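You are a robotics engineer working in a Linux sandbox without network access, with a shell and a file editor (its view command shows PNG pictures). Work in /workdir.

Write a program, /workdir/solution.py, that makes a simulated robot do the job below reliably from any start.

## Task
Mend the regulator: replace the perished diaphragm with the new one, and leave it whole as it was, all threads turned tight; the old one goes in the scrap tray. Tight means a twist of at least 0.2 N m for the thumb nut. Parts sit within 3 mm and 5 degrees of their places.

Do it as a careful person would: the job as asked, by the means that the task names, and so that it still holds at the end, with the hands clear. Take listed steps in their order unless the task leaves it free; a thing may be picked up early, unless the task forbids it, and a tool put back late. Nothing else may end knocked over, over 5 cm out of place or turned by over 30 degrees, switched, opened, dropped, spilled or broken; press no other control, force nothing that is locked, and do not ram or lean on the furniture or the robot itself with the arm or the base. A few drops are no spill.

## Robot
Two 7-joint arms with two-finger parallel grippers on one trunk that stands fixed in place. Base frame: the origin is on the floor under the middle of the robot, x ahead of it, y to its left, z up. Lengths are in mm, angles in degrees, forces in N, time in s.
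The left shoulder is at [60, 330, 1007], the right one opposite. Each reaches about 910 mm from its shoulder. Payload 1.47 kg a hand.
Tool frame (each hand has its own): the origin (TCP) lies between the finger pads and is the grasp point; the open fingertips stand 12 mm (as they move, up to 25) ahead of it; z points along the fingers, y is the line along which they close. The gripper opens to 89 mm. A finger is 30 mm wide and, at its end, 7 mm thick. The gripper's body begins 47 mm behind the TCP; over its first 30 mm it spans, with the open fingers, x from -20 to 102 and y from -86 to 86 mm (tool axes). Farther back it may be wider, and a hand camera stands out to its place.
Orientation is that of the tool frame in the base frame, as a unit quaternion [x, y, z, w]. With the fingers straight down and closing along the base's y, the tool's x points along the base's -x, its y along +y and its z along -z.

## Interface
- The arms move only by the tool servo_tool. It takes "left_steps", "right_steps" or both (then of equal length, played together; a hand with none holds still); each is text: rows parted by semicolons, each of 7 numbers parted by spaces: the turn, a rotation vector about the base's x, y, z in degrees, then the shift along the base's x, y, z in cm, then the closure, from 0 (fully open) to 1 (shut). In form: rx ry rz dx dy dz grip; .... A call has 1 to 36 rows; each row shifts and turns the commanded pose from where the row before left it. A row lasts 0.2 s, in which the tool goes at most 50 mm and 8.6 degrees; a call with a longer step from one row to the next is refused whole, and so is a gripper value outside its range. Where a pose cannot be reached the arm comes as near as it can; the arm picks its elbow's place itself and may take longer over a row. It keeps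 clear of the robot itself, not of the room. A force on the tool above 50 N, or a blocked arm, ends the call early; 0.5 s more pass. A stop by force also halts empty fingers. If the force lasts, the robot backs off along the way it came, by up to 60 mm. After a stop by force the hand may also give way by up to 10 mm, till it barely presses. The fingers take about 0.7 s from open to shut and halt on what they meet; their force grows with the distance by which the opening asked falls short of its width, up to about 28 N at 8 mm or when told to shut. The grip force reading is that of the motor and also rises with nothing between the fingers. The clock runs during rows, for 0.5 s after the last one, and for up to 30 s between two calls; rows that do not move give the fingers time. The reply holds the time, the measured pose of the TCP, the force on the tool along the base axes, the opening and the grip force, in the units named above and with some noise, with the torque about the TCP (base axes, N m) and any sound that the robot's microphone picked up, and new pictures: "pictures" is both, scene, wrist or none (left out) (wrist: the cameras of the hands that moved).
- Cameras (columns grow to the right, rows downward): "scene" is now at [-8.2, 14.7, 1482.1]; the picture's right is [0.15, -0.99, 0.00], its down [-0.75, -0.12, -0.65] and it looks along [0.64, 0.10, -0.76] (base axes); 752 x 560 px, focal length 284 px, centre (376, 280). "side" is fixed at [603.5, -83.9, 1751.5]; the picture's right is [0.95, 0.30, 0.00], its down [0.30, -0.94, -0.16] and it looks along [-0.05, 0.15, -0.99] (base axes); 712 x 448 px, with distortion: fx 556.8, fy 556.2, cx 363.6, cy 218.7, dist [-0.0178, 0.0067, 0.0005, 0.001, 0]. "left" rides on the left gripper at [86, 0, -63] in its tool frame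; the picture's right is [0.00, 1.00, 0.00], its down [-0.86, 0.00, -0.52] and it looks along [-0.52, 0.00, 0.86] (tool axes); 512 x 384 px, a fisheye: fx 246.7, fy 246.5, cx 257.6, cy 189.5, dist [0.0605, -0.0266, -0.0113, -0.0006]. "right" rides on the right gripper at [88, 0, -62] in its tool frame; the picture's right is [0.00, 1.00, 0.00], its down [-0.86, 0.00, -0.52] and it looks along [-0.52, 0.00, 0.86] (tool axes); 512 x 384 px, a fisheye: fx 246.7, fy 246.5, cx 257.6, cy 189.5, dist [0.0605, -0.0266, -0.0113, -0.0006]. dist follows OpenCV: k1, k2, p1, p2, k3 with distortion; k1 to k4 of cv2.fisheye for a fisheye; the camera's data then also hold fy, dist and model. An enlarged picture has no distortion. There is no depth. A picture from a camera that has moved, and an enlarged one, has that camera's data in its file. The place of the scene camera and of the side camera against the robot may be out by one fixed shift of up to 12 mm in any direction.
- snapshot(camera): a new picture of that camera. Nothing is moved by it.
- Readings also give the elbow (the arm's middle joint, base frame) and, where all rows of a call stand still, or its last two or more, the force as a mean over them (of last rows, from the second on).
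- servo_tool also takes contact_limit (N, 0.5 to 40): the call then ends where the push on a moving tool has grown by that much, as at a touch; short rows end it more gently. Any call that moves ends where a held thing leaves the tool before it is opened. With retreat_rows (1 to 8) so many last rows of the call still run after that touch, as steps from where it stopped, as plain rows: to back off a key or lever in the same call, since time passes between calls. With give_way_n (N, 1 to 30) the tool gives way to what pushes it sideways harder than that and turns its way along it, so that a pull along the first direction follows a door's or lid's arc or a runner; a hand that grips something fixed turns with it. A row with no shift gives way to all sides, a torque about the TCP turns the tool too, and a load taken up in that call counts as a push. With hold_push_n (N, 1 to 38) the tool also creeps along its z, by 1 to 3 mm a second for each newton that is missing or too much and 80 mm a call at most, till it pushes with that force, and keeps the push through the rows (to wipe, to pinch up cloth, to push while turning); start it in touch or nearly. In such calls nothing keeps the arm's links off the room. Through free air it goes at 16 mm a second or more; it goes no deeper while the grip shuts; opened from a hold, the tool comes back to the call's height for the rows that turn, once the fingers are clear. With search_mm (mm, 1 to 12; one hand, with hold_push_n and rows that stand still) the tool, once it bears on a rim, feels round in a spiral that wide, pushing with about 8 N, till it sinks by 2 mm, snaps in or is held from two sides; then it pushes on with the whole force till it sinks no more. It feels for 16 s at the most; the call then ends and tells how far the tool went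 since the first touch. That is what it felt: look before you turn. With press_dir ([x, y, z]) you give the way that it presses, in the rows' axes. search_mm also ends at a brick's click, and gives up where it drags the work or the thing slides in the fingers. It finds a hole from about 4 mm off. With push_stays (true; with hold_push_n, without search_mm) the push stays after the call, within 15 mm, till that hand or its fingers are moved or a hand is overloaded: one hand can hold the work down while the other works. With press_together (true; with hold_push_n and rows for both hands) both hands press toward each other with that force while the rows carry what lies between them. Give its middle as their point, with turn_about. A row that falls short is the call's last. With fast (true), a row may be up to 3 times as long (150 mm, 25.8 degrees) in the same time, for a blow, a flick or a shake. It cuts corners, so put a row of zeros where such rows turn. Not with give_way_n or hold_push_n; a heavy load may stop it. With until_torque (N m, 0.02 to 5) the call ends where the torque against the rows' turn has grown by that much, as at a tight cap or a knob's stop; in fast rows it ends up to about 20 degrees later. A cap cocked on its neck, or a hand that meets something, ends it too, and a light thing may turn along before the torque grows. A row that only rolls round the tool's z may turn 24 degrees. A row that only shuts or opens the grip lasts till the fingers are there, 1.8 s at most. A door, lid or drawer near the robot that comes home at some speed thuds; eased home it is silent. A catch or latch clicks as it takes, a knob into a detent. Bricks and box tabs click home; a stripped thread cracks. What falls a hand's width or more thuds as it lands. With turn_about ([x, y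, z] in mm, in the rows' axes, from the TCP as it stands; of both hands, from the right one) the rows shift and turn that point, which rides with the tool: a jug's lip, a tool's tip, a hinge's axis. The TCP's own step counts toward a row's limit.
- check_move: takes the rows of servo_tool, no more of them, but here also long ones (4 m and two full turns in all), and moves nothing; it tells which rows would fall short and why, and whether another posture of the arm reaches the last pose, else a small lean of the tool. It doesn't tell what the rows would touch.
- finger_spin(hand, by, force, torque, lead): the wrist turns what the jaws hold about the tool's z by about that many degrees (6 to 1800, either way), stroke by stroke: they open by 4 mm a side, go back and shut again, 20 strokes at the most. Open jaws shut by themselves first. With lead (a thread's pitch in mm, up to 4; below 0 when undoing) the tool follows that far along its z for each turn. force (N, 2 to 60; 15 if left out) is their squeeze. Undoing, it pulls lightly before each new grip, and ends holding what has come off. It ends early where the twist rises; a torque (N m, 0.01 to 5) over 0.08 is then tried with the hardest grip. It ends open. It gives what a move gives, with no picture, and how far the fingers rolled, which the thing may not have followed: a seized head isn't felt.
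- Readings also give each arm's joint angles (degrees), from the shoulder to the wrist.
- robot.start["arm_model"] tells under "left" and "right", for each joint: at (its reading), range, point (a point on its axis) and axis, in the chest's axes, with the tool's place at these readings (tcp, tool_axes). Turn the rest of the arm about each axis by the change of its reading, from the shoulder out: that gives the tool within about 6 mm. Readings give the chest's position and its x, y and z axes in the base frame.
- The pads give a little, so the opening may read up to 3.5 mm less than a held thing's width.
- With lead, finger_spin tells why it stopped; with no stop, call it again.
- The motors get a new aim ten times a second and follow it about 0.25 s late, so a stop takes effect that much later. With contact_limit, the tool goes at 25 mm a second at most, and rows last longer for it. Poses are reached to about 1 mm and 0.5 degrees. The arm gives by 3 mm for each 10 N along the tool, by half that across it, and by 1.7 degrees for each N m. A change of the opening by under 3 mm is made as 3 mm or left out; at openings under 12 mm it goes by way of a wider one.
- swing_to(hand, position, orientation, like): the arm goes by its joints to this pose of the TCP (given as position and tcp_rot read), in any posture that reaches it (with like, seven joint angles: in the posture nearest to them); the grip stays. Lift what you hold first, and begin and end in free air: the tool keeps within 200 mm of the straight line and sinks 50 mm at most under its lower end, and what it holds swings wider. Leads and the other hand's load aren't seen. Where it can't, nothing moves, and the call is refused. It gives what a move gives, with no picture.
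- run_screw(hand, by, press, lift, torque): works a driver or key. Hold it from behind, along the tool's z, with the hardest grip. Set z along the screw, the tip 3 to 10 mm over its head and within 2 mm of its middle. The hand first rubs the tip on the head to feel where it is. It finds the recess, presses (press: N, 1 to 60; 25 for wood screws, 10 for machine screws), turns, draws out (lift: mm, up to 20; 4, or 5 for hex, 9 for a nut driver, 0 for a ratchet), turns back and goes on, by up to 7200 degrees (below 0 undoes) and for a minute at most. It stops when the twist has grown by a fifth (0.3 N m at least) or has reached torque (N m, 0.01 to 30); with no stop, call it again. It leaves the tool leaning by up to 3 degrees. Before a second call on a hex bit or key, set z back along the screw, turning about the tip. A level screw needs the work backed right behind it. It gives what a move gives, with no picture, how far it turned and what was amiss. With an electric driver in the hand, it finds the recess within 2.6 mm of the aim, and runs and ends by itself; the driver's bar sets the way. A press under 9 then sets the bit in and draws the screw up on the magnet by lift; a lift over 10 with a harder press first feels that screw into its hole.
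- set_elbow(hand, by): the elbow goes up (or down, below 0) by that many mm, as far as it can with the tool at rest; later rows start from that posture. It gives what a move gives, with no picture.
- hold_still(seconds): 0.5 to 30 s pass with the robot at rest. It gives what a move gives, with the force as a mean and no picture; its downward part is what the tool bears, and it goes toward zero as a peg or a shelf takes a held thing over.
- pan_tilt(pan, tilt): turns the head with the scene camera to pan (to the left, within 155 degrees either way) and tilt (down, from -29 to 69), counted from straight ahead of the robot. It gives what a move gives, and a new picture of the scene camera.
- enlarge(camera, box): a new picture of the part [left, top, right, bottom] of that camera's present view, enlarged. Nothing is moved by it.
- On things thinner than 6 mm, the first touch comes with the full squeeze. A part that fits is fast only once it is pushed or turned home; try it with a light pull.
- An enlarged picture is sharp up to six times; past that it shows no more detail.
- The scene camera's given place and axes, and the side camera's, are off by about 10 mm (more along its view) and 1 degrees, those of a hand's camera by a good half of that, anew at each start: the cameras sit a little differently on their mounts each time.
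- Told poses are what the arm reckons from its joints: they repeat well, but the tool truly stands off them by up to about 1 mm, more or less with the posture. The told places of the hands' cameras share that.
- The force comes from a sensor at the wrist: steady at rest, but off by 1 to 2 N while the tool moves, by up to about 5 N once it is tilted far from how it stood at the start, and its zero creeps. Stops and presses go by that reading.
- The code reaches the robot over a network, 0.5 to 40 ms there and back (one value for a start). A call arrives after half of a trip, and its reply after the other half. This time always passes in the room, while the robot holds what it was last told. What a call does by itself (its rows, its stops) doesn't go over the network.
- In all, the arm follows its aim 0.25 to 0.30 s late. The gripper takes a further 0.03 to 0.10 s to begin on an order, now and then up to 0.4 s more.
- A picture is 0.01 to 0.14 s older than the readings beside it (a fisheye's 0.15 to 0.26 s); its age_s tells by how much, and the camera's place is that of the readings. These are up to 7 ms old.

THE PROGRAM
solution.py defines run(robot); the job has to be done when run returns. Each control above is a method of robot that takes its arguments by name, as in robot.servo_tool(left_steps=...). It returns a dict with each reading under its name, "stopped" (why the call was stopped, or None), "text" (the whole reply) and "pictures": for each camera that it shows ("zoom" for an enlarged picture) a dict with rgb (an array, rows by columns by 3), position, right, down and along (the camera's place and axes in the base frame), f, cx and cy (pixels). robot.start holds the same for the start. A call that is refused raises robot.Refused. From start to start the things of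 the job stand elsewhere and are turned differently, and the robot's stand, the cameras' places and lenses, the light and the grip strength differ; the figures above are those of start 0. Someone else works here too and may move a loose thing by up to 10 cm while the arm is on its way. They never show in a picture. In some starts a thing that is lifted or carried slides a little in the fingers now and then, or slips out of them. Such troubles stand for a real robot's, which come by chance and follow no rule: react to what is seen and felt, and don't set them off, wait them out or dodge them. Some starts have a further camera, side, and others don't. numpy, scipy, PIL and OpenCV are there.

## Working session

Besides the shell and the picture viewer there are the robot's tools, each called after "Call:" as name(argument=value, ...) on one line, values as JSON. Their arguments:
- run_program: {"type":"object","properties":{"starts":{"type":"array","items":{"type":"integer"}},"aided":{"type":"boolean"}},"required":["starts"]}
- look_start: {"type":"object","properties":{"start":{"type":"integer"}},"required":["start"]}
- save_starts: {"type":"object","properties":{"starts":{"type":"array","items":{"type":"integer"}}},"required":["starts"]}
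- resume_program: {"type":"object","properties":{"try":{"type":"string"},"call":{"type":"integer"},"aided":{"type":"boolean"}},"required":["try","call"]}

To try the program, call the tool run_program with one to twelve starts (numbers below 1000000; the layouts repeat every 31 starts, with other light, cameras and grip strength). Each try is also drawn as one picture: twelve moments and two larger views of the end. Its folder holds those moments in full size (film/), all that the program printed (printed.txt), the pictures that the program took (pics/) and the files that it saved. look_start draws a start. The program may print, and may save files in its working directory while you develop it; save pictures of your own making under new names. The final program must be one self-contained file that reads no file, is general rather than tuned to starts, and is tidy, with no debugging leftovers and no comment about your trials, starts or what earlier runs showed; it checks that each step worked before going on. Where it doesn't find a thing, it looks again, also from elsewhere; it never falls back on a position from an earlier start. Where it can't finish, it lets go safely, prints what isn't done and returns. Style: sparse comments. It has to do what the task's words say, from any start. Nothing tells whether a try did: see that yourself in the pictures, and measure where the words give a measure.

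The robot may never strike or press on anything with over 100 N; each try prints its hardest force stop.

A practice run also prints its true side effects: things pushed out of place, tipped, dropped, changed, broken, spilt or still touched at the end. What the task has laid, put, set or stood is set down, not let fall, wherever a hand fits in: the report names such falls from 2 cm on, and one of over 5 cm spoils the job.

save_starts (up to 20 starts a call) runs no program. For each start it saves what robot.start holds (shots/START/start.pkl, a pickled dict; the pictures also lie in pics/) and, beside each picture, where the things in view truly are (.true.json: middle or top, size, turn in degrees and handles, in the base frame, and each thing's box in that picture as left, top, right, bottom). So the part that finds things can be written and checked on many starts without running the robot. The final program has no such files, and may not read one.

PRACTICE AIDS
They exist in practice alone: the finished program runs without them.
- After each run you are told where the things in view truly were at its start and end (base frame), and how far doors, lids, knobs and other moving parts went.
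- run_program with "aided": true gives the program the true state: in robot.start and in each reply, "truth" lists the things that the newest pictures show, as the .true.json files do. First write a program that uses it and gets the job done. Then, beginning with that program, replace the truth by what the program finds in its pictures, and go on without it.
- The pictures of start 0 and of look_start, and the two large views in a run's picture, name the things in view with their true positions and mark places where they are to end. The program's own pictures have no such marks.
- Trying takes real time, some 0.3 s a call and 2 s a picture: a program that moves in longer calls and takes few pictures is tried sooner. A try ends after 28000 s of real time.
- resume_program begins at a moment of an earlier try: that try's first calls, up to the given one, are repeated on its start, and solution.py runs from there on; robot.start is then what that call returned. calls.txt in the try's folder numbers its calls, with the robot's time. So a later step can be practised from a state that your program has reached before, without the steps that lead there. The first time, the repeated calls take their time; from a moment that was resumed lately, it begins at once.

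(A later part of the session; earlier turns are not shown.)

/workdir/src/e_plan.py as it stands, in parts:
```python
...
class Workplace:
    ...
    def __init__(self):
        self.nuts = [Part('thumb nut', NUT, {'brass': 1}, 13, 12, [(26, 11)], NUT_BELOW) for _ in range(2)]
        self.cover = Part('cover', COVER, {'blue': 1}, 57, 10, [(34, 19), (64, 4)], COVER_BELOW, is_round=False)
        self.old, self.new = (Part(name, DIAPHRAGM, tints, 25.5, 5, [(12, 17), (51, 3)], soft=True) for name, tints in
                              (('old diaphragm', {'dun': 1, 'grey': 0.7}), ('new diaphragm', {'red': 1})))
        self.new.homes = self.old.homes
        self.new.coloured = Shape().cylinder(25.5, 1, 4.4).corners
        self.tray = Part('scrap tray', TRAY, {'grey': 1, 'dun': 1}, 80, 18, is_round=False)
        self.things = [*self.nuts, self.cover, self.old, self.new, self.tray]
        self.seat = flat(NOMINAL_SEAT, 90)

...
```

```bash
                ('fitting the new diaphragm', lambda: self.fit_part(self.new, RECESS_DEPTH)),
                ('fitting the cover', lambda: self.fit_part(self.cover, STUD_TOP)),
                ('fitting the first nut', lambda: self.screw_on(first)),
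                ('fitting the second nut', lambda: self.screw_on(second)),
                ('checking that the second nut is tight', lambda: self.check_tight(second)),
                ('checking that the first nut is tight', lambda: self.check_tight(first))]

    def do(self, steps):
        undone = []
        for index, (name, step) in enumerate(steps):
            DEV.log('==', name); DEV.save(self)  #D
            if not self.attempt(name, step):
                self.attempt('letting go', self.let_go)
                undone.append(name)
                if step != self.scrap or self.old.undisturbed:
                    undone += [later for later, _ in steps[index + 1:]]
                    break
        self.attempt('clearing the hands', self.stow)
        if undone:
            print(f'Not done: {", ".join(undone)}.')
        DEV.end()  #D


def run(robot):
    robot = DEV.wrap(robot)  #D
    job = Job(robot)
    job.do(job.steps())
E
python3 - <<'E'
p='/workdir/src/a_geom.py'; s=open(p).read()
s=s.replace("import math\nfrom functools import cached_property, lru_cache\n","import math\nfrom collections import namedtuple\nfrom functools import cached_property, lru_cache\nfrom itertools import cycle\n")
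open(p,'w').write(s)
p='/workdir/src/b_shapes.py'; s=open(p).read()
s=s.replace("RECESS_DEPTH = 5.\n","BOARD_TOP = -40.\nRECESS_DEPTH = 5.\n").replace("-SEAT_HEIGHT, -40).prism(OCTAGON, -40, 0)","-SEAT_HEIGHT, BOARD_TOP).prism(OCTAGON, BOARD_TOP, 0)")
open(p,'w').write(s)
p='/workdir/src/d_arm.py'; s=open(p).read()
s=s.replace("HAND_YAWS = range(20, 281, 10)","YAW_RANGE = (30, 280)").replace("110 * self.sign + wrap(yaw - 110 * self.sign, 180)","115 * self.sign + wrap(yaw - 115 * self.sign, 180)")
open(p,'w').write(s)
p='/workdir/dev/devlog.py'; s=open(p).read()
a=s.index("    def picture(self"); b=s.index("    def true(self")
s=s[:a]+'''    def picture(self, arm, view):
        view.meta = dict(n=self.n, mount=arm.mount, tool=arm.at, width=arm.width, side=arm.side, truth=self.truth, key=(tuple(view.picture['position']), view.picture['f'], view.picture['cx']))
        self.pics[self.n] = view.meta
        pickle.dump(self.pics, open('pics.pkl', 'wb'))
    def case(self, job, part, rough, views):
        pickle.dump(dict(part=job.things.index(part), rough=rough, seat=job.seat, things=[(p.at, p.astray) for p in job.things],
                         views=[(v.meta, {**v.picture, 'rgb': cv2.imencode('.png', v.rgb)[1]}) for v in views]), open('case_%03d.pkl' % self.n, 'wb'))
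    def tool(self, m):
        return '%s y%.0f lean %.0f roll %.0f' % (place_of(m).round(1), hand_yaw(m), math.degrees(math.asin(m[2, 0])), math.degrees(math.asin(m[2, 1])))
'''+s[b:]
a=s.index("    def save(self"); b=s.index("    def end(self")
s=s[:a]+'''    def save(self, job):
        ps = {k: {a: b for a, b in vars(p).items() if a in ('at', 'astray', 'undisturbed', 'tried')} for k, p in enumerate(job.things)}
        for k, p in enumerate(job.things):
            ps[k]['homes'] = {a.side: h for a, h in p.homes.items()}; ps[k]['axes'] = {a.side: h for a, h in p.axes.items()}
        arms = [{**{k: v for k, v in vars(a).items() if k not in ('robot', 'held', 'lens')}, 'lens': {**a.lens, 'rgb': a.lens['rgb'].shape},
                 'held': job.things.index(a.held) if a.held else None} for a in job.arms]
        pickle.dump(dict(parts=ps, arms=arms, seat=job.seat, active=job.arms.index(job.active) if job.active else None, n=self.n, t=self.t), open('state_%03d.pkl' % self.n, 'wb'))
    def restore(self, robot, s):
        robot = Proxy(robot); self.n = s['n']
        real = Arm.__init__; Arm.__init__ = lambda *a: None
        job = Job(robot); Arm.__init__ = real
        for a, d in zip(job.arms, s['arms']):
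            vars(a).update(d); a.robot = robot; a.lens = {**d['lens'], 'rgb': np.zeros(d['lens']['rgb'], np.uint8)}
            a.held = None if d['held'] is None else job.things[d['held']]
        for k, p in enumerate(job.things):
            d = s['parts'][k]
            vars(p).update({a: d[a] for a in ('at', 'astray', 'undisturbed', 'tried')})
            p.homes.update({a: d['homes'][a.side] for a in job.arms if a.side in d['homes']})
            p.axes.update({a: d['axes'][a.side] for a in job.arms if a.side in d['axes']})
        job.seat = s['seat']; job.active = None if s['active'] is None else job.arms[s['active']]
        return job
'''+s[b:]
s=s.replace("DEV.n += 1\n","DEV.n += 1\n            if DEV.hook: DEV.hook(name, k)\n").replace("t = 0; elbow = 0;","hook = None; t = 0; elbow = 0;")
open(p,'w').write(s)
E
cat > build.sh <<'E'
#!/bin/bash
# build.sh dev [extra] | final
cd /workdir
if [ "$1" = final ]; then cat src/*.py | grep -v '#D$' > solution.py
else (cat src/[a-d]_*.py dev/devlog.py src/[e-h]_*.py; [ -n "$2" ] && cat "$2") > solution.py; fi
python3 -m py_compile solution.py && wc -l solution.py
E
./build.sh dev
cat > dev/t1.py <<'E'
import sys, pickle, time
sys.path.insert(0,'/workdir')
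exec(open('/workdir/solution.py').read())
class R: start=pickle.load(open('/workdir/shots/10/start.pkl','rb')); Refused=KeyError
job=Job(R); L,Rr=job.arms
job.seat=flat((655,-20,800),90)
for a in job.arms: a.seat=job.seat
for p in (*job.nuts,job.cover,job.old): p.at=job.home(p,L)
job.tray.at=flat((655,250,740),0)
print([p.hold for p in job.things[:5]],[p.height for p in job.things], len(hand_points(38)))
def t(part,at):
    at=shifted(at,UP*(at[2,3]-part.shape.lowest(at)))
    for arm in job.arms:
        t0=time.time(); g=job.grasp(arm,part,at)
        if g:
            c,base=part.landing(inverse(g.tool)@at,g.width)
            print(part.name,DEV.show(at),arm.side,DEV.tool(g.tool),g.width,g.square,round(g.cost,1),'| land',round(c,1),DEV.tool(base),'tilt',round(tilt_of(base@inverse(g.tool)@at)),'%.1fs'%(time.time()-t0))
        else: print(part.name,DEV.show(at),arm.side,None,'%.1fs'%(time.time()-t0))
def P(x,y,z,az=0,tilt=0,spin=0): return flat((x,y,z),az)@pose(turn=(0,tilt,0))@flat((0,0,0),spin)
t(job.new,P(748,-90,740,90)); t(job.new,P(744,-9,740,90)); t(job.new,P(601,-419,740,90)); t(job.new,P(770,-100,740,90))
t(job.cover,job.cover.at)
n=job.nuts[0]
for az in (0,60,120,180,270): t(n,P(552,60,740,az,90))
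t(n,P(552,60,740,30,180)); t(n,P(552,60,740,30,50)); t(n,P(592,-20,740,90)); t(n,P(620,60,760,90)); t(n,P(655,250,744,30,90))
t(job.new,P(560,-150,740,30,139)); t(job.new,P(560,-150,740,30,180)); t(job.new,P(590,-20,740,180,25))
t(job.cover,P(560,-200,740,30,180)); t(job.cover,P(560,-200,740,30,155)); t(job.cover,P(560,-200,740,30,132,90))
E
python3 dev/t1.py
```

```text
/dev/vda        252G  2.0G   80G   3% /
516M	runs
1484 solution.py
[np.float64(27.9), np.float64(27.9), np.float64(35.385714285714286), np.float64(34.0), np.float64(34.0)] [np.float64(16.0), np.float64(16.0), np.float64(28.0), np.float64(22.0), np.float64(22.0), np.float64(28.0)] 1650
new diaphragm [748. -90. 740.] y90.0 t0.0 left [738.9 -84.8 775.2] y150 lean 30 roll 0 12 False 44.9 | land 6.0 [10.5  0.  35.2] y-0 lean 30 roll 0 tilt 0 0.2s
new diaphragm [748. -90. 740.] y90.0 t0.0 right [738.9 -84.8 775.2] y150 lean 30 roll 0 12 False 47.9 | land 6.0 [10.5  0.  35.2] y-0 lean 30 roll 0 tilt 0 1.1s
new diaphragm [744.  -9. 740.] y90.0 t0.0 left [733.5  -9.  775.2] y180 lean 30 roll 0 12 False 53.6 | land 6.0 [10.5  0.  35.2] y-0 lean 30 roll 0 tilt 0 0.5s
new diaphragm [744.  -9. 740.] y90.0 t0.0 right [733.5  -9.  775.2] y180 lean 30 roll 0 12 False 53.6 | land 6.0 [10.5  0.  35.2] y-0 lean 30 roll 0 tilt 0 0.7s
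new diaphragm [ 601. -419.  740.] y90.0 t0.0 left None 0.0s
new diaphragm [ 601. -419.  740.] y90.0 t0.0 right [ 601. -419.  774.] y-90 lean -0 roll 0 12 True 0.0 | land 0.0 [-0.  0. 34.] y-0 lean -0 roll 0 tilt 0 0.0s
new diaphragm [ 770. -100.  740.] y90.0 t0.0 left [760.9 -94.8 775.2] y150 lean 30 roll 0 12 False 44.9 | land 6.0 [10.5  0.  35.2] y-0 lean 30 roll 0 tilt 0 0.1s
new diaphragm [ 770. -100.  740.] y90.0 t0.0 right [ 760.9 -105.2  775.2] y-150 lean 30 roll 0 12 False 44.9 | land 6.0 [10.5  0.  35.2] y-0 lean 30 roll 0 tilt 0 0.7s
cover [655. -20. 800.] y90.0 t0.0 left [655.  -20.  835.4] y90 lean -0 roll 0 34 True 0.0 | land 0.0 [-0.   0.  35.4] y-0 lean -0 roll 0 tilt 0 0.0s
cover [655. -20. 800.] y90.0 t0.0 right [655.  -20.  835.4] y-90 lean -0 roll 0 34 True 0.0 | land 0.0 [-0.   0.  35.4] y-0 lean -0 roll 0 tilt 0 0.0s
thumb nut [552.   60.  753.1] y0.0 t90.0 left [572.2  60.  770.7] y180 lean -10 roll 0 26 False 107.5 | land 36.0 [12.5 -0.  29.1] y-0 lean 55 roll 0 tilt 25 0.2s
thumb nut [552.   60.  753.1] y0.0 t90.0 right [572.2  60.  770.7] y180 lean -10 roll 0 26 False 107.5 | land 36.0 [12.5 -0.  29.1] y-0 lean 55 roll 0 tilt 25 0.2s
thumb nut [552.   60.  753.1] y60.0 t90.0 left [563.9  80.6 770.7] y-120 lean -20 roll 0 26 False 101.1 | land 26.0 [13.9 -0.  29.6] y-0 lean 55 roll 0 tilt 15 0.5s
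thumb nut [552.   60.  753.1] y60.0 t90.0 right [562.1  77.5 770.7] y-120 lean -10 roll 0 26 False 102.7 | land 36.0 [12.5 -0.  29.1] y-0 lean 55 roll 0 tilt 25 0.2s
thumb nut [552.   60.  753.1] y120.0 t90.0 left [540.4  80.1 771.1] y120 lean 50 roll 0 26 False 74.5 | land 23.0 [-14.5   0.   30.1] y-0 lean -25 roll 0 tilt 15 0.1s
thumb nut [552.   60.  753.1] y120.0 t90.0 right [540.4  80.1 771.1] y120 lean 50 roll 0 26 False 80.5 | land 23.0 [-14.5   0.   30.1] y-0 lean -25 roll 0 tilt 15 0.3s
thumb nut [552.   60.  753.1] y180.0 t90.0 left [528.8  60.  771.1] y180 lean 50 roll 0 26 False 77.5 | land 23.0 [-14.5   0.   30.1] y-0 lean -25 roll 0 tilt 15 0.1s
thumb nut [552.   60.  753.1] y180.0 t90.0 right [528.8  60.  771.1] y180 lean 50 roll 0 26 False 77.5 | land 23.0 [-14.5   0.   30.1] y-0 lean -25 roll 0 tilt 15 0.1s
thumb nut [552.   60.  753.1] y-90.0 t90.0 left [552.   36.2 770.7] y90 lean -20 roll 0 26 False 91.6 | land 26.0 [13.9 -0.  29.6] y-0 lean 55 roll 0 tilt 15 0.4s
thumb nut [552.   60.  753.1] y-90.0 t90.0 right [552.   41.9 772.7] y-90 lean 20 roll 0 26 False 99.1 | land 42.0 [-12.6   0.   30.8] y-0 lean -35 roll 0 tilt 35 0.5s
thumb nut [552.  60. 756.] y-150.0 t180.0 left [552.   54.  765.9] y90 lean -0 roll -0 26 False 254.0 | land 136.0 [14.5  0.  30.5] y-0 lean 55 roll 0 tilt 125 0.3s
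thumb nut [552.  60. 756.] y-150.0 t180.0 right [552.   66.  765.9] y-90 lean 0 roll 0 26 False 254.0 | land 136.0 [14.5  0.  30.5] y-0 lean 55 roll 0 tilt 125 0.3s
thumb nut [552.   60.  746.2] y30.0 t50.0 left [565.5  67.8 772.9] y-150 lean -20 roll 0 26 False 51.8 | land 9.6 [10.5  0.  30.3] y-0 lean 30 roll 0 tilt 0 0.1s
thumb nut [552.   60.  746.2] y30.0 t50.0 right [567.3  68.8 770.8] y-150 lean -10 roll 0 26 False 54.1 | land 10.1 [ 7.6  0.  30. ] y-0 lean 40 roll 0 tilt 0 0.1s
thumb nut [592. -20. 740.] y90.0 t0.0 left [577.5 -20.  769.7] y180 lean 10 roll 0 26 False 47.8 | land 2.0 [14.5  0.  29.7] y-0 lean 10 roll 0 tilt 0 1.5s
thumb nut [592. -20. 740.] y90.0 t0.0 right [577.5 -20.  769.7] y180 lean 10 roll 0 26 False 47.8 | land 2.0 [14.5  0.  29.7] y-0 lean 10 roll 0 tilt 0 1.7s
thumb nut [620.  60. 760.] y90.0 t0.0 left [620.   60.  787.9] y165 lean -0 roll 0 26 True 12.1 | land 0.0 [ 0.   0.  27.9] y-0 lean -0 roll 0 tilt 0 0.0s
thumb nut [620.  60. 760.] y90.0 t0.0 right [620.   60.  787.9] y165 lean -0 roll 0 26 True 13.6 | land 0.0 [ 0.   0.  27.9] y-0 lean -0 roll 0 tilt 0 0.1s
thumb nut [655.  250.  757.1] y30.0 t90.0 left [670.7 259.1 776.7] y-150 lean -20 roll 0 26 False 102.6 | land 35.8 [17.4  0.  28. ] y-0 lean 55 roll 0 tilt 15 0.4s
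thumb nut [655.  250.  757.1] y30.0 t90.0 right [655.5 250.3 775.2] y-150 lean 30 roll 0 26 False 169.4 | land 82.0 [18. -0. 28.] y-0 lean 55 roll 0 tilt 65 0.1s
new diaphragm [ 560.  -150.   759.8] y-150.0 t139.0 left [ 565.1 -142.   775.2] y41 lean 39 roll -10 51 False 179.2 | land 72.0 [-17.2  -0.   35.7] y-0 lean -35 roll 0 tilt 65 0.7s
new diaphragm [ 560.  -150.   759.8] y-150.0 t139.0 right [ 565.7 -150.9  775.3] y-161 lean -10 roll -10 51 False 193.2 | land 86.0 [16.9  0.  35.8] y-0 lean 55 roll 0 tilt 75 0.6s
new diaphragm [ 560. -150.  761.] y-150.0 t180.0 left [ 553.  -137.9  769.8] y120 lean 50 roll -0 51 False 207.5 | land 102.0 [-12.5   0.   40.5] y-0 lean -35 roll 0 tilt 95 3.2s
new diaphragm [ 560. -150.  761.] y-150.0 t180.0 right [ 560.  -164.   769.8] y-90 lean 50 roll 0 51 False 206.0 | land 102.0 [-12.5  -0.   40.5] y-0 lean -35 roll 0 tilt 95 4.6s
new diaphragm [590. -20. 750.] y180.0 t25.0 left [575.6 -20.  780.8] y180 lean 25 roll 0 12 True 9.5 | land 0.0 [-0. -0. 34.] y-0 lean -0 roll 0 tilt 0 0.0s
new diaphragm [590. -20. 750.] y180.0 t25.0 right [575.6 -20.  780.8] y180 lean 25 roll 0 12 True 9.5 | land 0.0 [-0. -0. 34.] y-0 lean -0 roll 0 tilt 0 0.0s
cover [ 560. -200.  768.] y-150.0 t180.0 left [ 552.3 -204.5  771.5] y-150 lean 50 roll 0 64 False 208.0 | land 102.0 [-12.7   0.   66.7] y-0 lean -35 roll 0 tilt 95 0.5s
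cover [ 560. -200.  768.] y-150.0 t180.0 right [ 552.3 -204.5  771.5] y-150 lean 50 roll 0 64 False 205.0 | land 102.0 [-12.7   0.   66.7] y-0 lean -35 roll 0 tilt 95 1.2s
cover [ 560.  -200.   771.3] y-150.0 t155.0 left [ 553.2 -203.9  774.4] y-150 lean 55 roll 0 64 False 239.0 | land 122.0 [-12.1  -0.   62.9] y-0 lean -35 roll 0 tilt 115 0.6s
cover [ 560.  -200.   771.3] y-150.0 t155.0 right [ 569.2 -194.7  780.6] y-150 lean -35 roll 0 64 False 182.9 | land 76.0 [18.3  0.  62.3] y-0 lean 55 roll 0 tilt 65 0.8s
cover [ 560.  -200.   769.2] y120.0 t132.0 left None 0.2s
cover [ 560.  -200.   769.2] y120.0 t132.0 right None 0.2s
```

```bash
cd /workdir && sed -i 's/13, 12, \[(26, 11)\], NUT_BELOW/13, 12, [(26, 11), (26, 7.5)], NUT_BELOW/' src/e_plan.py && ./build.sh dev && python3 dev/t1.py | grep "t180"
```

```text
1484 solution.py
thumb nut [552.  60. 756.] y-150.0 t180.0 left [552.   68.9 770.4] y90 lean 50 roll -0 26 False 230.0 | land 112.9 [-23.1   0.   30.1] y-0 lean -25 roll 0 tilt 105 2.6s
thumb nut [552.  60. 756.] y-150.0 t180.0 right [549.7  51.4 770.4] y-105 lean 50 roll 0 26 False 230.7 | land 112.9 [-23.1  -0.   30.1] y-0 lean -25 roll 0 tilt 105 2.7s
new diaphragm [ 560. -150.  761.] y-150.0 t180.0 left [ 553.  -137.9  769.8] y120 lean 50 roll -0 51 False 207.5 | land 102.0 [-12.5   0.   40.5] y-0 lean -35 roll 0 tilt 95 4.8s
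new diaphragm [ 560. -150.  761.] y-150.0 t180.0 right [ 560.  -164.   769.8] y-90 lean 50 roll 0 51 False 206.0 | land 102.0 [-12.5  -0.   40.5] y-0 lean -35 roll 0 tilt 95 7.2s
cover [ 560. -200.  768.] y-150.0 t180.0 left [ 552.3 -204.5  771.5] y-150 lean 50 roll 0 64 False 208.0 | land 102.0 [-12.7   0.   66.7] y-0 lean -35 roll 0 tilt 95 0.8s
cover [ 560. -200.  768.] y-150.0 t180.0 right [ 552.3 -204.5  771.5] y-150 lean 50 roll 0 64 False 205.0 | land 102.0 [-12.7   0.   66.7] y-0 lean -35 roll 0 tilt 95 1.9s
```

Call:
run_program(starts=[2,10,15,6], aided=true)

```text
start 2: the program ran to its end; ended at 1936 s after 875 calls; force stops 0; side effects: none; picture: runs/018_start2/film.png
truly, at the start (base frame, mm): new diaphragm middle [744.0, -109.0, 751.0], turned -40.0 degrees; regulator cover middle [655.0, -120.0, 814.0], turned -90.0 degrees; thumb nut middle [655.0, -76.0, 816.0], turned -90.0 degrees; thumb nut middle [655.0, -164.0, 816.0], turned -90.0 degrees; scrap top [655.0, 150.0, 744.0], turned -90.0 degrees; scrap tray middle [655.0, 150.0, 754.0], turned -90.0 degrees
truly, at the end (base frame, mm): new diaphragm middle [521.0, -485.0, 751.0], turned 13.0 degrees; regulator cover middle [544.0, -185.0, 754.0], turned -91.0 degrees; thumb nut middle [550.0, -88.0, 748.0], turned 74.0 degrees; thumb nut middle [572.0, -273.0, 748.0], turned -74.0 degrees; perished diaphragm middle [656.0, 149.0, 755.0], turned -89.0 degrees; scrap top [655.0, 150.0, 744.0], turned -90.0 degrees; scrap tray middle [655.0, 150.0, 754.0], turned -90.0 degrees
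While taking off the first nut: the nut is no longer between the fingers.
While taking off the second nut: the nut does not come off.
While taking off the second nut: the thumb nut is no longer where it was.
While taking off the second nut: the thumb nut was not found.
While taking off the second nut: no hand can get at the thumb nut.
While taking off the second nut: the thumb nut is no longer where it was.
While fitting the new diaphragm: the new diaphragm slipped out of the fingers.
While fitting the new diaphragm: the new diaphragm is not between the fingers.
NOTE t=1439 heard: thud | stopped in row 17 (right hand): the held thing left the tool; the commanded pose is no
While fitting the new diaphragm: the new diaphragm slipped out of the fingers.
While fitting the new diaphragm: the new diaphragm is no longer where it was.
While fitting the new diaphragm: the new diaphragm cannot be got hold of.
While fitting the new diaphragm: the new diaphragm is no longer where it was.
While fitting the new diaphragm: the new diaphragm slipped out of the fingers.
Not done: fitting the new diaphragm, fitting the cover, fitting the first nut, fitting the second nut, checking that the second nut is tight, checking that the first nut is tight.

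start 10: the program ran to its end; ended at 1276 s after 563 calls; force stops 0; side effects: none; picture: runs/018_start10/film.png
truly, at the start (base frame, mm): new diaphragm middle [748.0, -90.0, 751.0], turned 157.0 degrees; regulator cover middle [655.0, -20.0, 814.0], turned -90.0 degrees; thumb nut middle [655.0, 24.0, 816.0], turned -90.0 degrees; thumb nut middle [655.0, -64.0, 816.0], turned -90.0 degrees; scrap top [655.0, 250.0, 744.0], turned -90.0 degrees
truly, at the end (base frame, mm): new diaphragm middle [748.0, -90.0, 751.0], turned 157.0 degrees; regulator cover middle [550.0, -91.0, 754.0], turned -90.0 degrees; thumb nut middle [551.0, 5.0, 748.0], turned -139.0 degrees; thumb nut middle [711.0, -160.0, 748.0], turned 71.0 degrees; perished diaphragm middle [656.0, 249.0, 755.0], turned -91.0 degrees; scrap top [655.0, 250.0, 744.0], turned -90.0 degrees
While taking off the first nut: the nut does not come off.
While taking off the first nut: the thumb nut is not between the fingers.
While taking off the first nut: no hand can get at the thumb nut.
While taking off the first nut: no hand can get at the thumb nut.
While taking off the first nut: no hand can get at the thumb nut.
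While taking off the first nut: no hand can get at the thumb nut.
While taking off the second nut: turning the nut was stopped in row 10 (right hand): the held thing left the tool; the commanded pose is now the measured one.
While fitting the new diaphragm: the new diaphragm is no longer where it was.
While fitting the new diaphragm: the new diaphragm is no longer where it was.
While fitting the new diaphragm: the new diaphragm is no longer where it was.
While fitting the new diaphragm: the new diaphragm is no longer where it was.
While fitting the new diaphragm: the new diaphragm is no longer where it was.
While fitting the new diaphragm: the new diaphragm is no longer where it was.
While fitting the new diaphragm: the new diaphragm is no longer where it was.
Not done: fitting the new diaphragm, fitting the cover, fitting the first nut, fitting the second nut, checking that the second nut is tight, checking that the first nut is tight.

start 15: the program ran to its end; ended at 945 s after 404 calls; force stops 0; side effects: none; picture: runs/018_start15/film.png
truly, at the start (base frame, mm): new diaphragm middle [601.0, -419.0, 751.0], turned -113.0 degrees; regulator cover middle [655.0, -70.0, 814.0], turned -90.0 degrees; thumb nut middle [655.0, -26.0, 816.0], turned -90.0 degrees; thumb nut middle [655.0, -114.0, 816.0], turned -90.0 degrees; scrap top [655.0, 200.0, 744.0], turned -90.0 degrees; scrap tray middle [655.0, 200.0, 754.0], turned -90.0 degrees
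truly, at the end (base frame, mm): new diaphragm middle [579.0, -249.0, 751.0], turned -28.0 degrees; regulator cover middle [550.0, -135.0, 754.0], turned -90.0 degrees; thumb nut middle [545.0, -25.0, 748.0], turned -145.0 degrees; thumb nut middle [561.0, 124.0, 748.0], turned -147.0 degrees; perished diaphragm middle [656.0, 199.0, 755.0], turned -91.0 degrees; scrap top [655.0, 200.0, 744.0], turned -90.0 degrees; scrap tray middle [655.0, 200.0, 754.0], turned -90.0 degrees
While taking off the first nut: the nut does not come off.
While taking off the second nut: the nut does not come off.
While taking off the second nut: the left arm fell short of its goal.
While taking off the second nut: the left arm fell short of its goal.
While fitting the new diaphragm: the new diaphragm is no longer where it was.
While fitting the new diaphragm: the right arm fell short of its goal.
While fitting the new diaphragm: the right arm fell short of its goal.
While fitting the new diaphragm: the right arm fell short of its goal.
While fitting the new diaphragm: the right arm fell short of its goal.
While fitting the new diaphragm: the right arm fell short of its goal.
While fitting the new diaphragm: the right arm fell short of its goal.
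Not done: fitting the new diaphragm, fitting the cover, fitting the first nut, fitting the second nut, checking that the second nut is tight, checking that the first nut is tight.

start 6: the program ran to its end; ended at 966 s after 424 calls; force stops 0; side effects: none; picture: runs/018_start6/film.png
truly, at the start (base frame, mm): new diaphragm middle [532.0, 21.0, 751.0], turned -68.0 degrees; regulator cover middle [655.0, 30.0, 814.0], turned -90.0 degrees; thumb nut middle [655.0, 74.0, 816.0], turned -90.0 degrees; thumb nut middle [655.0, -14.0, 816.0], turned -90.0 degrees; scrap top [655.0, 300.0, 744.0], turned -90.0 degrees
truly, at the end (base frame, mm): new diaphragm middle [649.0, 206.0, 751.0], turned 118.0 degrees; regulator cover middle [551.0, -86.0, 754.0], turned -90.0 degrees; thumb nut middle [540.0, 111.0, 748.0], turned -144.0 degrees; thumb nut middle [754.0, -89.0, 748.0], turned -155.0 degrees; perished diaphragm middle [655.0, 300.0, 755.0], turned -90.0 degrees; scrap top [655.0, 300.0, 744.0], turned -90.0 degrees
While taking off the first nut: the nut does not come off.
While taking off the first nut: the thumb nut does not sit as it should.
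While taking off the first nut: the thumb nut slipped out of the fingers.
While taking off the second nut: turning the nut was stopped in row 10 (right hand): the held thing left the tool; the commanded pose is now the measured one.
While fitting the new diaphragm: the new diaphragm is no longer where it was.
While fitting the new diaphragm: the new diaphragm slipped out of the fingers.
While fitting the new diaphragm: the new diaphragm is no longer where it was.
While fitting the new diaphragm: the new diaphragm is not between the fingers.
While fitting the new diaphragm: the new diaphragm is no longer where it was.
While fitting the new diaphragm: the new diaphragm is not between the fingers.
While fitting the new diaphragm: the new diaphragm is no longer where it was.
Not done: fitting the new diaphragm, fitting the cover, fitting the first nut, fitting the second nut, checking that the second nut is tight, checking that the first nut is tight.
```

```bash
cd /workdir; grep -v 'force on the tool changed' runs/018_start15/log.txt | cut -c1-200 | sed -n 1,100p
```

```text
    0 #0 == finding the regulator
    6 #5   regulator right [657.7 -71.4 799.1] y90.3 t0.0 0.69
   10 #7   regulator right [657.8 -67.4 799.4] y90.4 t0.0 0.77
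   13 #9   regulator right [657.7 -71.9 798.7] y90.2 t0.0 0.75
   17 #11   regulator right [654.7 -73.7 799. ] y90.3 t0.0 0.76
   21 #13   regulator right [651.1 -72.5 799.1] y90.4 t0.0 0.73
   31 #16 calibrated right [654.1 -69.6 799.7] y90.9 t0.0 0.74 5 [-4.8 -1.6 -1.8] | err [-0.9  0.4 -0.3] true yaw -90.0 tilt 0
   41 #22   regulator left [654.4 -64.9 794.7] y89.6 t0.0 0.76
   45 #24   regulator left [658.8 -65.9 795.4] y89.9 t0.0 0.59
   49 #26   regulator left [653.3 -65.  794.7] y89.4 t0.0 0.76
   53 #28   regulator left [650.7 -68.1 794.8] y89.6 t0.0 0.78
   56 #30   regulator left [651.4 -72.9 794.6] y89.6 t0.0 0.77
   56 #30 calibrated left [655.6 -69.8 799.7] y89.6 t0.0 0.73 5 [-3.9 -1.2 -6.6] | err [ 0.6  0.2 -0.3] true yaw -90.0 tilt 0
   56 #30 == finding the tray and the new diaphragm
   80 #42    hypotheses [(0, 0.63)]
   80 #42   examine scrap tray [655.3 200.4 739.3] y-0.4 t0.0 0.63 | err [ 0.3  0.4 -0.7] true yaw -90.0 tilt 0
   97 #52    hypotheses [(0, 0.83), (180, 0.84), (0, 0.83), (179, 0.85), (3, 0.8), (25, 0.38), (178, 0.9)]
   97 #52   examine new diaphragm [ 600.  -418.8  744.8] y120.0 t178.5 0.9 | err [ -0.9  -0.1 -17.2] true yaw -113.0 tilt 0
   97 #52 == taking off the first nut
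  103 #54 pick thumb nut right [653.4 -25.6 835.6] y-89 lean -0 roll 0 (26, True, 0)
  107 #56   see thumb nut [654.8 -25.6 807.7] y90.9 t0.0 0.97 1.0 | err [-0.2  0.4 -0.3] true yaw -90.0 tilt 0
  110 #59   in hand thumb nut [-0.81 -0.2  27.04] tilt [-0.1 -0.2] yaw -0.2 w37.6 [1.0] | err [ 0.2  0.  -0.1] true yaw -90.0 tilt 0
  110 #59 home thumb nut [655.2 -26.  807.9] y90.9 t0.0
  114 #61     stroke 0 -0.3 [653.9 -25.2 835.3] y-43.7 t0.1 w24.8 f[-3.3, -0.7, 0.3] tq[-0.01, -0.05, -0.04]
  118 #62     stroke 1 0.3 [654.1 -25.4 836.1] y-44.2 t0.2 w26.0 f[-3.9, -1.6, 0.7] tq[0.0, 0.02, -0.03]
  123 #63     stroke 2 -0.4 [654.4 -25.8 835.7] y-44.2 t0.1 w24.8 f[-0.2, -0.8, -0.2] tq[-0.02, 0.07, -0.01]
  126 #64     stroke 3 -0.3 [654.3 -25.6 836. ] y-44.2 t0.0 w26.0 f[0.0, -0.4, -0.1] tq[0.0, 0.03, 0.02]
  130 #65     stroke 4 -1.4 [655.  -25.8 835.2] y-43.9 t0.2 w24.8 f[-0.4, -2.9, -0.4] tq[-0.01, 0.0, -0.03]
  134 #66     stroke 5 -0.5 [654.4 -25.8 836.3] y-44.2 t0.1 w26.0 f[-0.3, -1.1, 2.1] tq[0.05, 0.07, -0.01]
  138 #67     stroke 6 -1.3 [654.7 -26.1 835.8] y-44.0 t0.1 w24.8 f[-1.6, -2.9, 0.4] tq[-0.06, -0.01, -0.04]
  141 #68     stroke 7 -1.3 [654.6 -26.1 836. ] y-44.0 t0.2 w26.0 f[0.7, 0.8, -0.3] tq[-0.21, 0.06, 0.01]
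  145 #69     stroke 8 -1.8 [654.4 -25.7 835.8] y-44.0 t0.3 w24.8 f[-0.4, -0.2, 0.1] tq[-0.04, 0.05, 0.01]
  149 #70     stroke 9 -1.9 [654.7 -26.1 835.9] y-44.0 t0.3 w26.0 f[0.5, -0.2, -0.1] tq[-0.01, 0.01, 0.03]
  153 #71     stroke 10 -2.4 [654.8 -25.9 835.7] y-44.0 t0.3 w24.8 f[0.1, -0.1, -0.3] tq[0.0, 0.03, 0.01]
  157 #72     stroke 11 -2.7 [654.5 -25.7 835.6] y-44.0 t0.2 w25.6 f[0.1, -0.1, 0.0] tq[-0.01, 0.05, -0.02]
  160 #73     stroke 12 -3.0 [654.7 -25.8 835.6] y-44.2 t0.2 w24.8 f[0.0, 0.3, 0.1] tq[-0.08, 0.05, 0.01]
  164 #74     stroke 13 -2.9 [654.8 -26.  835.9] y-44.2 t0.1 w25.6 f[0.8, -0.1, 0.1] tq[0.0, 0.08, 0.01]
  168 #75     stroke 14 -3.2 [654.9 -26.  835.9] y-44.2 t0.3 w24.8 f[0.2, -0.2, -0.5] tq[-0.03, 0.01, 0.01]
  171 #76     stroke 15 -3.8 [655.2 -26.4 835.5] y-44.2 t0.1 w25.6 f[2.2, -2.2, -0.8] tq[0.01, -0.02, -0.03]
  175 #77     stroke 16 -3.7 [654.6 -25.9 835.9] y-44.2 t0.2 w24.8 f[0.2, 0.0, -0.3] tq[-0.05, 0.02, -0.02]
  179 #78     stroke 17 -3.7 [654.8 -25.9 836.1] y-44.4 t0.2 w25.6 f[-0.3, 0.1, -0.3] tq[-0.03, -0.02, 0.0]
  183 #79     stroke 18 -4.5 [654.9 -26.2 835.6] y-43.9 t0.2 w24.8 f[3.4, 1.3, -6.7] tq[0.06, -0.07, -0.03]
  187 #80     stroke 19 -3.8 [654.2 -25.4 836.5] y-44.0 t0.4 w25.6 f[-1.0, 2.2, -4.6] tq[0.05, -0.05, 0.0]
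  191 #81     stroke 20 -4.7 [654.5 -25.7 835.9] y-44.0 t0.3 w24.8 f[1.8, 1.8, -7.4] tq[-0.1, -0.01, 0.02]
  195 #82     stroke 21 -4.0 [654.6 -25.9 836.8] y-43.9 t0.3 w25.6 f[1.6, 1.3, -9.2] tq[0.03, -0.04, 0.01]
  200 #83     stroke 22 -3.8 [654.5 -25.8 837.3] y-44.0 t0.3 w24.8 f[1.4, 1.3, -8.0] tq[0.07, -0.11, 0.02]
  204 #84     stroke 23 -3.4 [654.7 -25.6 837.9] y-44.0 t0.3 w25.6 f[1.9, 1.3, -7.1] tq[0.05, -0.11, -0.03]
  208 #85     stroke 24 0.2 [654.8 -26.1 841.8] y-44.2 t0.0 w24.8 f[-0.2, 0.3, -0.7] tq[-0.04, -0.03, -0.01]
  212 #86     stroke 25 0.3 [654.8 -26.1 842.1] y-44.3 t0.1 w26.0 f[-0.3, 0.1, -0.5] tq[-0.02, -0.04, -0.02]
  216 #87     stroke 26 0.1 [655.2 -26.1 842.2] y-44.2 t0.5 w24.8 f[-0.4, 0.0, -0.4] tq[0.01, -0.06, -0.01]
  220 #88     stroke 27 0.5 [654.5 -26.  842.8] y-44.2 t0.1 w26.0 f[-0.1, -0.3, -0.5] tq[0.05, 0.0, -0.03]
  224 #89     stroke 28 0.1 [654.6 -25.8 842.5] y-44.2 t0.1 w24.4 f[0.3, -0.1, -0.8] tq[0.0, 0.06, -0.01]
  228 #90     stroke 29 -0.1 [654.3 -25.9 842.3] y-44.2 t0.1 w26.0 f[-0.4, -0.1, -0.9] tq[0.0, -0.07, -0.01]
  232 #91     stroke 30 0.6 [655.  -26.2 843. ] y-44.0 t0.2 w24.4 f[-0.5, 0.1, -0.4] tq[-0.03, -0.07, -0.01]
  235 #92     stroke 31 -0.2 [654.5 -25.8 842.2] y-44.2 t0.0 w26.0 f[-0.3, -0.2, -0.3] tq[0.02, -0.04, -0.01]
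  240 #93     stroke 32 0.4 [654.9 -26.1 842.8] y-44.0 t0.4 w25.6 f[-0.2, -0.1, -0.4] tq[0.0, -0.03, -0.01]
  243 #94     stroke 33 0.0 [654.9 -26.5 842.4] y-44.0 t0.0 w25.6 f[-0.1, 0.1, -0.8] tq[-0.02, -0.02, -0.03]
  247 #95     stroke 34 -0.2 [654.8 -26.1 842.2] y-44.2 t0.0 w25.2 f[-0.3, 0.2, -0.9] tq[-0.03, -0.05, -0.02]
  251 #96     stroke 35 -0.1 [654.8 -25.7 842.3] y-44.3 t0.3 w26.0 f[-0.6, -0.4, -1.2] tq[0.05, -0.08, -0.01]
  254 #97     stroke 36 0.1 [654.7 -25.7 842.5] y-44.0 t0.0 w24.8 f[-0.6, -0.1, -0.7] tq[0.01, -0.09, 0.0]
  258 #98     stroke 37 -0.4 [654.6 -25.9 842. ] y-44.2 t0.2 w26.0 f[0.1, 0.4, -1.2] tq[-0.05, 0.01, -0.02]
  262 #99     stroke 38 0.5 [654.7 -26.  842.9] y-44.3 t0.2 w24.8 f[0.0, -0.2, -0.6] tq[0.02, -0.01, -0.02]
  266 #100     stroke 39 -0.1 [654.9 -25.9 842.3] y-44.0 t0.1 w26.0 f[-0.5, -0.3, -0.8] tq[0.04, -0.08, -0.02]
  269 #101     stroke 40 0.4 [654.9 -26.4 842.8] y-44.3 t0.0 w24.8 f[-0.5, -0.2, -0.2] tq[0.03, -0.07, -0.02]
  273 #102     stroke 41 0.6 [655.1 -25.8 843. ] y-44.0 t0.1 w26.0 f[-0.6, 0.3, -1.0] tq[-0.06, -0.09, -0.01]
  277 #103     stroke 42 0.1 [654.6 -26.2 842.5] y-44.2 t0.1 w24.8 f[-0.2, 0.0, -0.7] tq[0.0, -0.04, -0.02]
  277 #103 TROUBLE the nut does not come off
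  293 #112    hypotheses [(7, np.float32(0.19)), (146, 0.22), (150, 0.28), (126, 0.27), (5, 0.78), (150, 0.26), (32, 0.3)]
  293 #112   examine thumb nut [654.5 -26.9 813.6] y150.0 t5.0 0.78 | err [-1.1  0.5 -0.4] true yaw 171.0 tilt 0
  296 #114 pick thumb nut right [653.6 -26.4 841.5] y-89 lean -0 roll 0 (26, True, 0)
  299 #116   see thumb nut [654.8 -26.  813.4] y90.9 t0.0 0.96 1.0 | err [-0.2  1.  -0.6] true yaw 171.0 tilt 0
  307 #120     stroke 0 4.1 [655.  -26.3 845.6] y-44.0 t0.2 w26.0 f[-0.8, 0.0, -0.2] tq[-0.01, -0.12, -0.01]
  308 #121 free after 1 [654.8 -25.5 849.6] y-44.0 t0.2 w26.0 f[-0.7, 0.1, -0.7] tq[-0.02, -0.09, -0.02]
  317 #125 set down thumb nut [544.5 -24.2 768.1] y-90.2 t0.2 w26.0 f[-0.2, -0.2, -0.1] tq[0.04, -0.06, -0.02] True 0.5
  320 #128   see thumb nut [544.6 -24.3 739.4] y90.9 t0.0 1.0 1.0 | err [-0.4  0.7 -0.6] true yaw -145.0 tilt 0
  320 #128 == taking off the second nut
  324 #131 pick thumb nut right [ 654.8 -113.6  835.6] y-89 lean -0 roll 0 (26, True, 0)
  328 #133   see thumb nut [ 654.9 -113.7  807.6] y90.9 t0.0 0.99 1.0 | err [-0.1  0.3 -0.4] true yaw -90.0 tilt 0
  331 #136   in hand thumb nut [ 0.01  0.28 28.28] tilt [-0.3  0. ] yaw 0.3 w38.0 [0.99] | err [ 0.2  0.4 -0.3] true yaw -90.0 tilt 0
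  331 #136 home thumb nut [ 655.1 -113.6  807.7] y90.9 t0.0
  336 #138     stroke 0 0.6 [ 654.4 -113.4  836.2] y-43.9 t0.2 w24.8 f[-3.9, -1.4, 0.3] tq[0.09, -0.09, -0.05]
  339 #139     stroke 1 0.7 [ 654.8 -113.7  836.5] y-44.0 t0.2 w26.0 f[-0.2, -0.6, 0.1] tq[0.01, -0.02, 0.02]
  343 #140     stroke 2 0.2 [ 654.4 -113.3  836.3] y-44.0 t0.3 w24.8 f[-1.1, -0.6, -0.2] tq[-0.02, -0.06, 0.02]
  347 #141     stroke 3 0.4 [ 654.4 -113.3  836.7] y-44.2 t0.1 w26.0 f[-1.1, -0.7, -0.2] tq[0.05, -0.1, 0.01]
  350 #142     stroke 4 -0.3 [ 654.8 -114.   836.3] y-43.8 t0.1 w24.8 f[-0.9, -2.5, -0.1] tq[-0.06, -0.09, -0.04]
  354 #143     stroke 5 -0.3 [ 654.3 -113.5  836.5] y-44.0 t0.1 w26.0 f[-1.3, -0.6, 0.0] tq[0.04, -0.1, 0.01]
  358 #144     stroke 6 -0.6 [ 654.6 -113.8  836.5] y-43.9 t0.3 w24.8 f[-0.6, -0.4, 0.2] tq[0.03, -0.08, 0.01]
  362 #145     stroke 7 -0.8 [ 654.7 -113.9  836.5] y-43.8 t0.0 w26.0 f[-0.3, -0.6, -0.1] tq[-0.01, -0.04, 0.01]
  365 #146     stroke 8 -1.7 [ 654.5 -113.8  835.9] y-43.9 t0.2 w24.8 f[-0.6, -0.9, -0.4] tq[0.06, -0.06, 0.01]
  369 #147     stroke 9 -1.7 [ 654.3 -113.6  836.1] y-43.9 t0.1 w26.0 f[-0.7, -0.7, -0.2] tq[0.04, -0.04, 0.0]
  373 #148     stroke 10 -1.7 [ 654.4 -113.6  836.4] y-44.0 t0.3 w24.8 f[-0.7, -1.0, -0.1] tq[0.06, -0.04, -0.01]
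  377 #149     stroke 11 -2.2 [ 654.7 -113.8  836.1] y-43.9 t0.1 w26.0 f[-0.7, -0.4, -0.2] tq[0.05, -0.07, 0.01]
  380 #150     stroke 12 -2.8 [ 654.8 -114.1  835.8] y-44.1 t0.3 w24.8 f[-0.4, -0.3, -0.5] tq[0.06, -0.06, 0.02]
  384 #151     stroke 13 -2.7 [ 654.3 -113.4  836.1] y-44.0 t0.2 w26.0 f[-0.8, 0.0, 0.4] tq[0.04, -0.03, 0.01]
  388 #152     stroke 14 -3.0 [ 654.8 -114.   836.1] y-44.0 t0.1 w24.8 f[0.4, -0.4, -0.8] tq[0.0, 0.02, 0.01]
  392 #153     stroke 15 -3.1 [ 654.4 -113.7  836.2] y-44.0 t0.2 w25.6 f[-0.4, -0.7, 0.0] tq[0.01, -0.02, -0.01]
  396 #154     stroke 16 -3.2 [ 654.4 -113.6  836.4] y-44.0 t0.3 w24.8 f[-0.3, -0.7, -0.4] tq[0.04, 0.02, 0.01]
  399 #155     stroke 17 -3.4 [ 654.6 -113.9  836.4] y-44.0 t0.2 w25.6 f[0.0, -0.4, -0.2] tq[0.06, -0.01, 0.0]
  403 #156     stroke 18 -3.8 [ 654.4 -113.6  836.3] y-43.9 t0.3 w24.8 f[2.7, 0.9, -7.8] tq[0.12, -0.1, -0.03]
  407 #157     stroke 19 -3.9 [ 654.3 -113.3  836.4] y-44.0 t0.3 w25.6 f[-2.7, -0.2, -9.1] tq[0.11, -0.13, 0.01]
```

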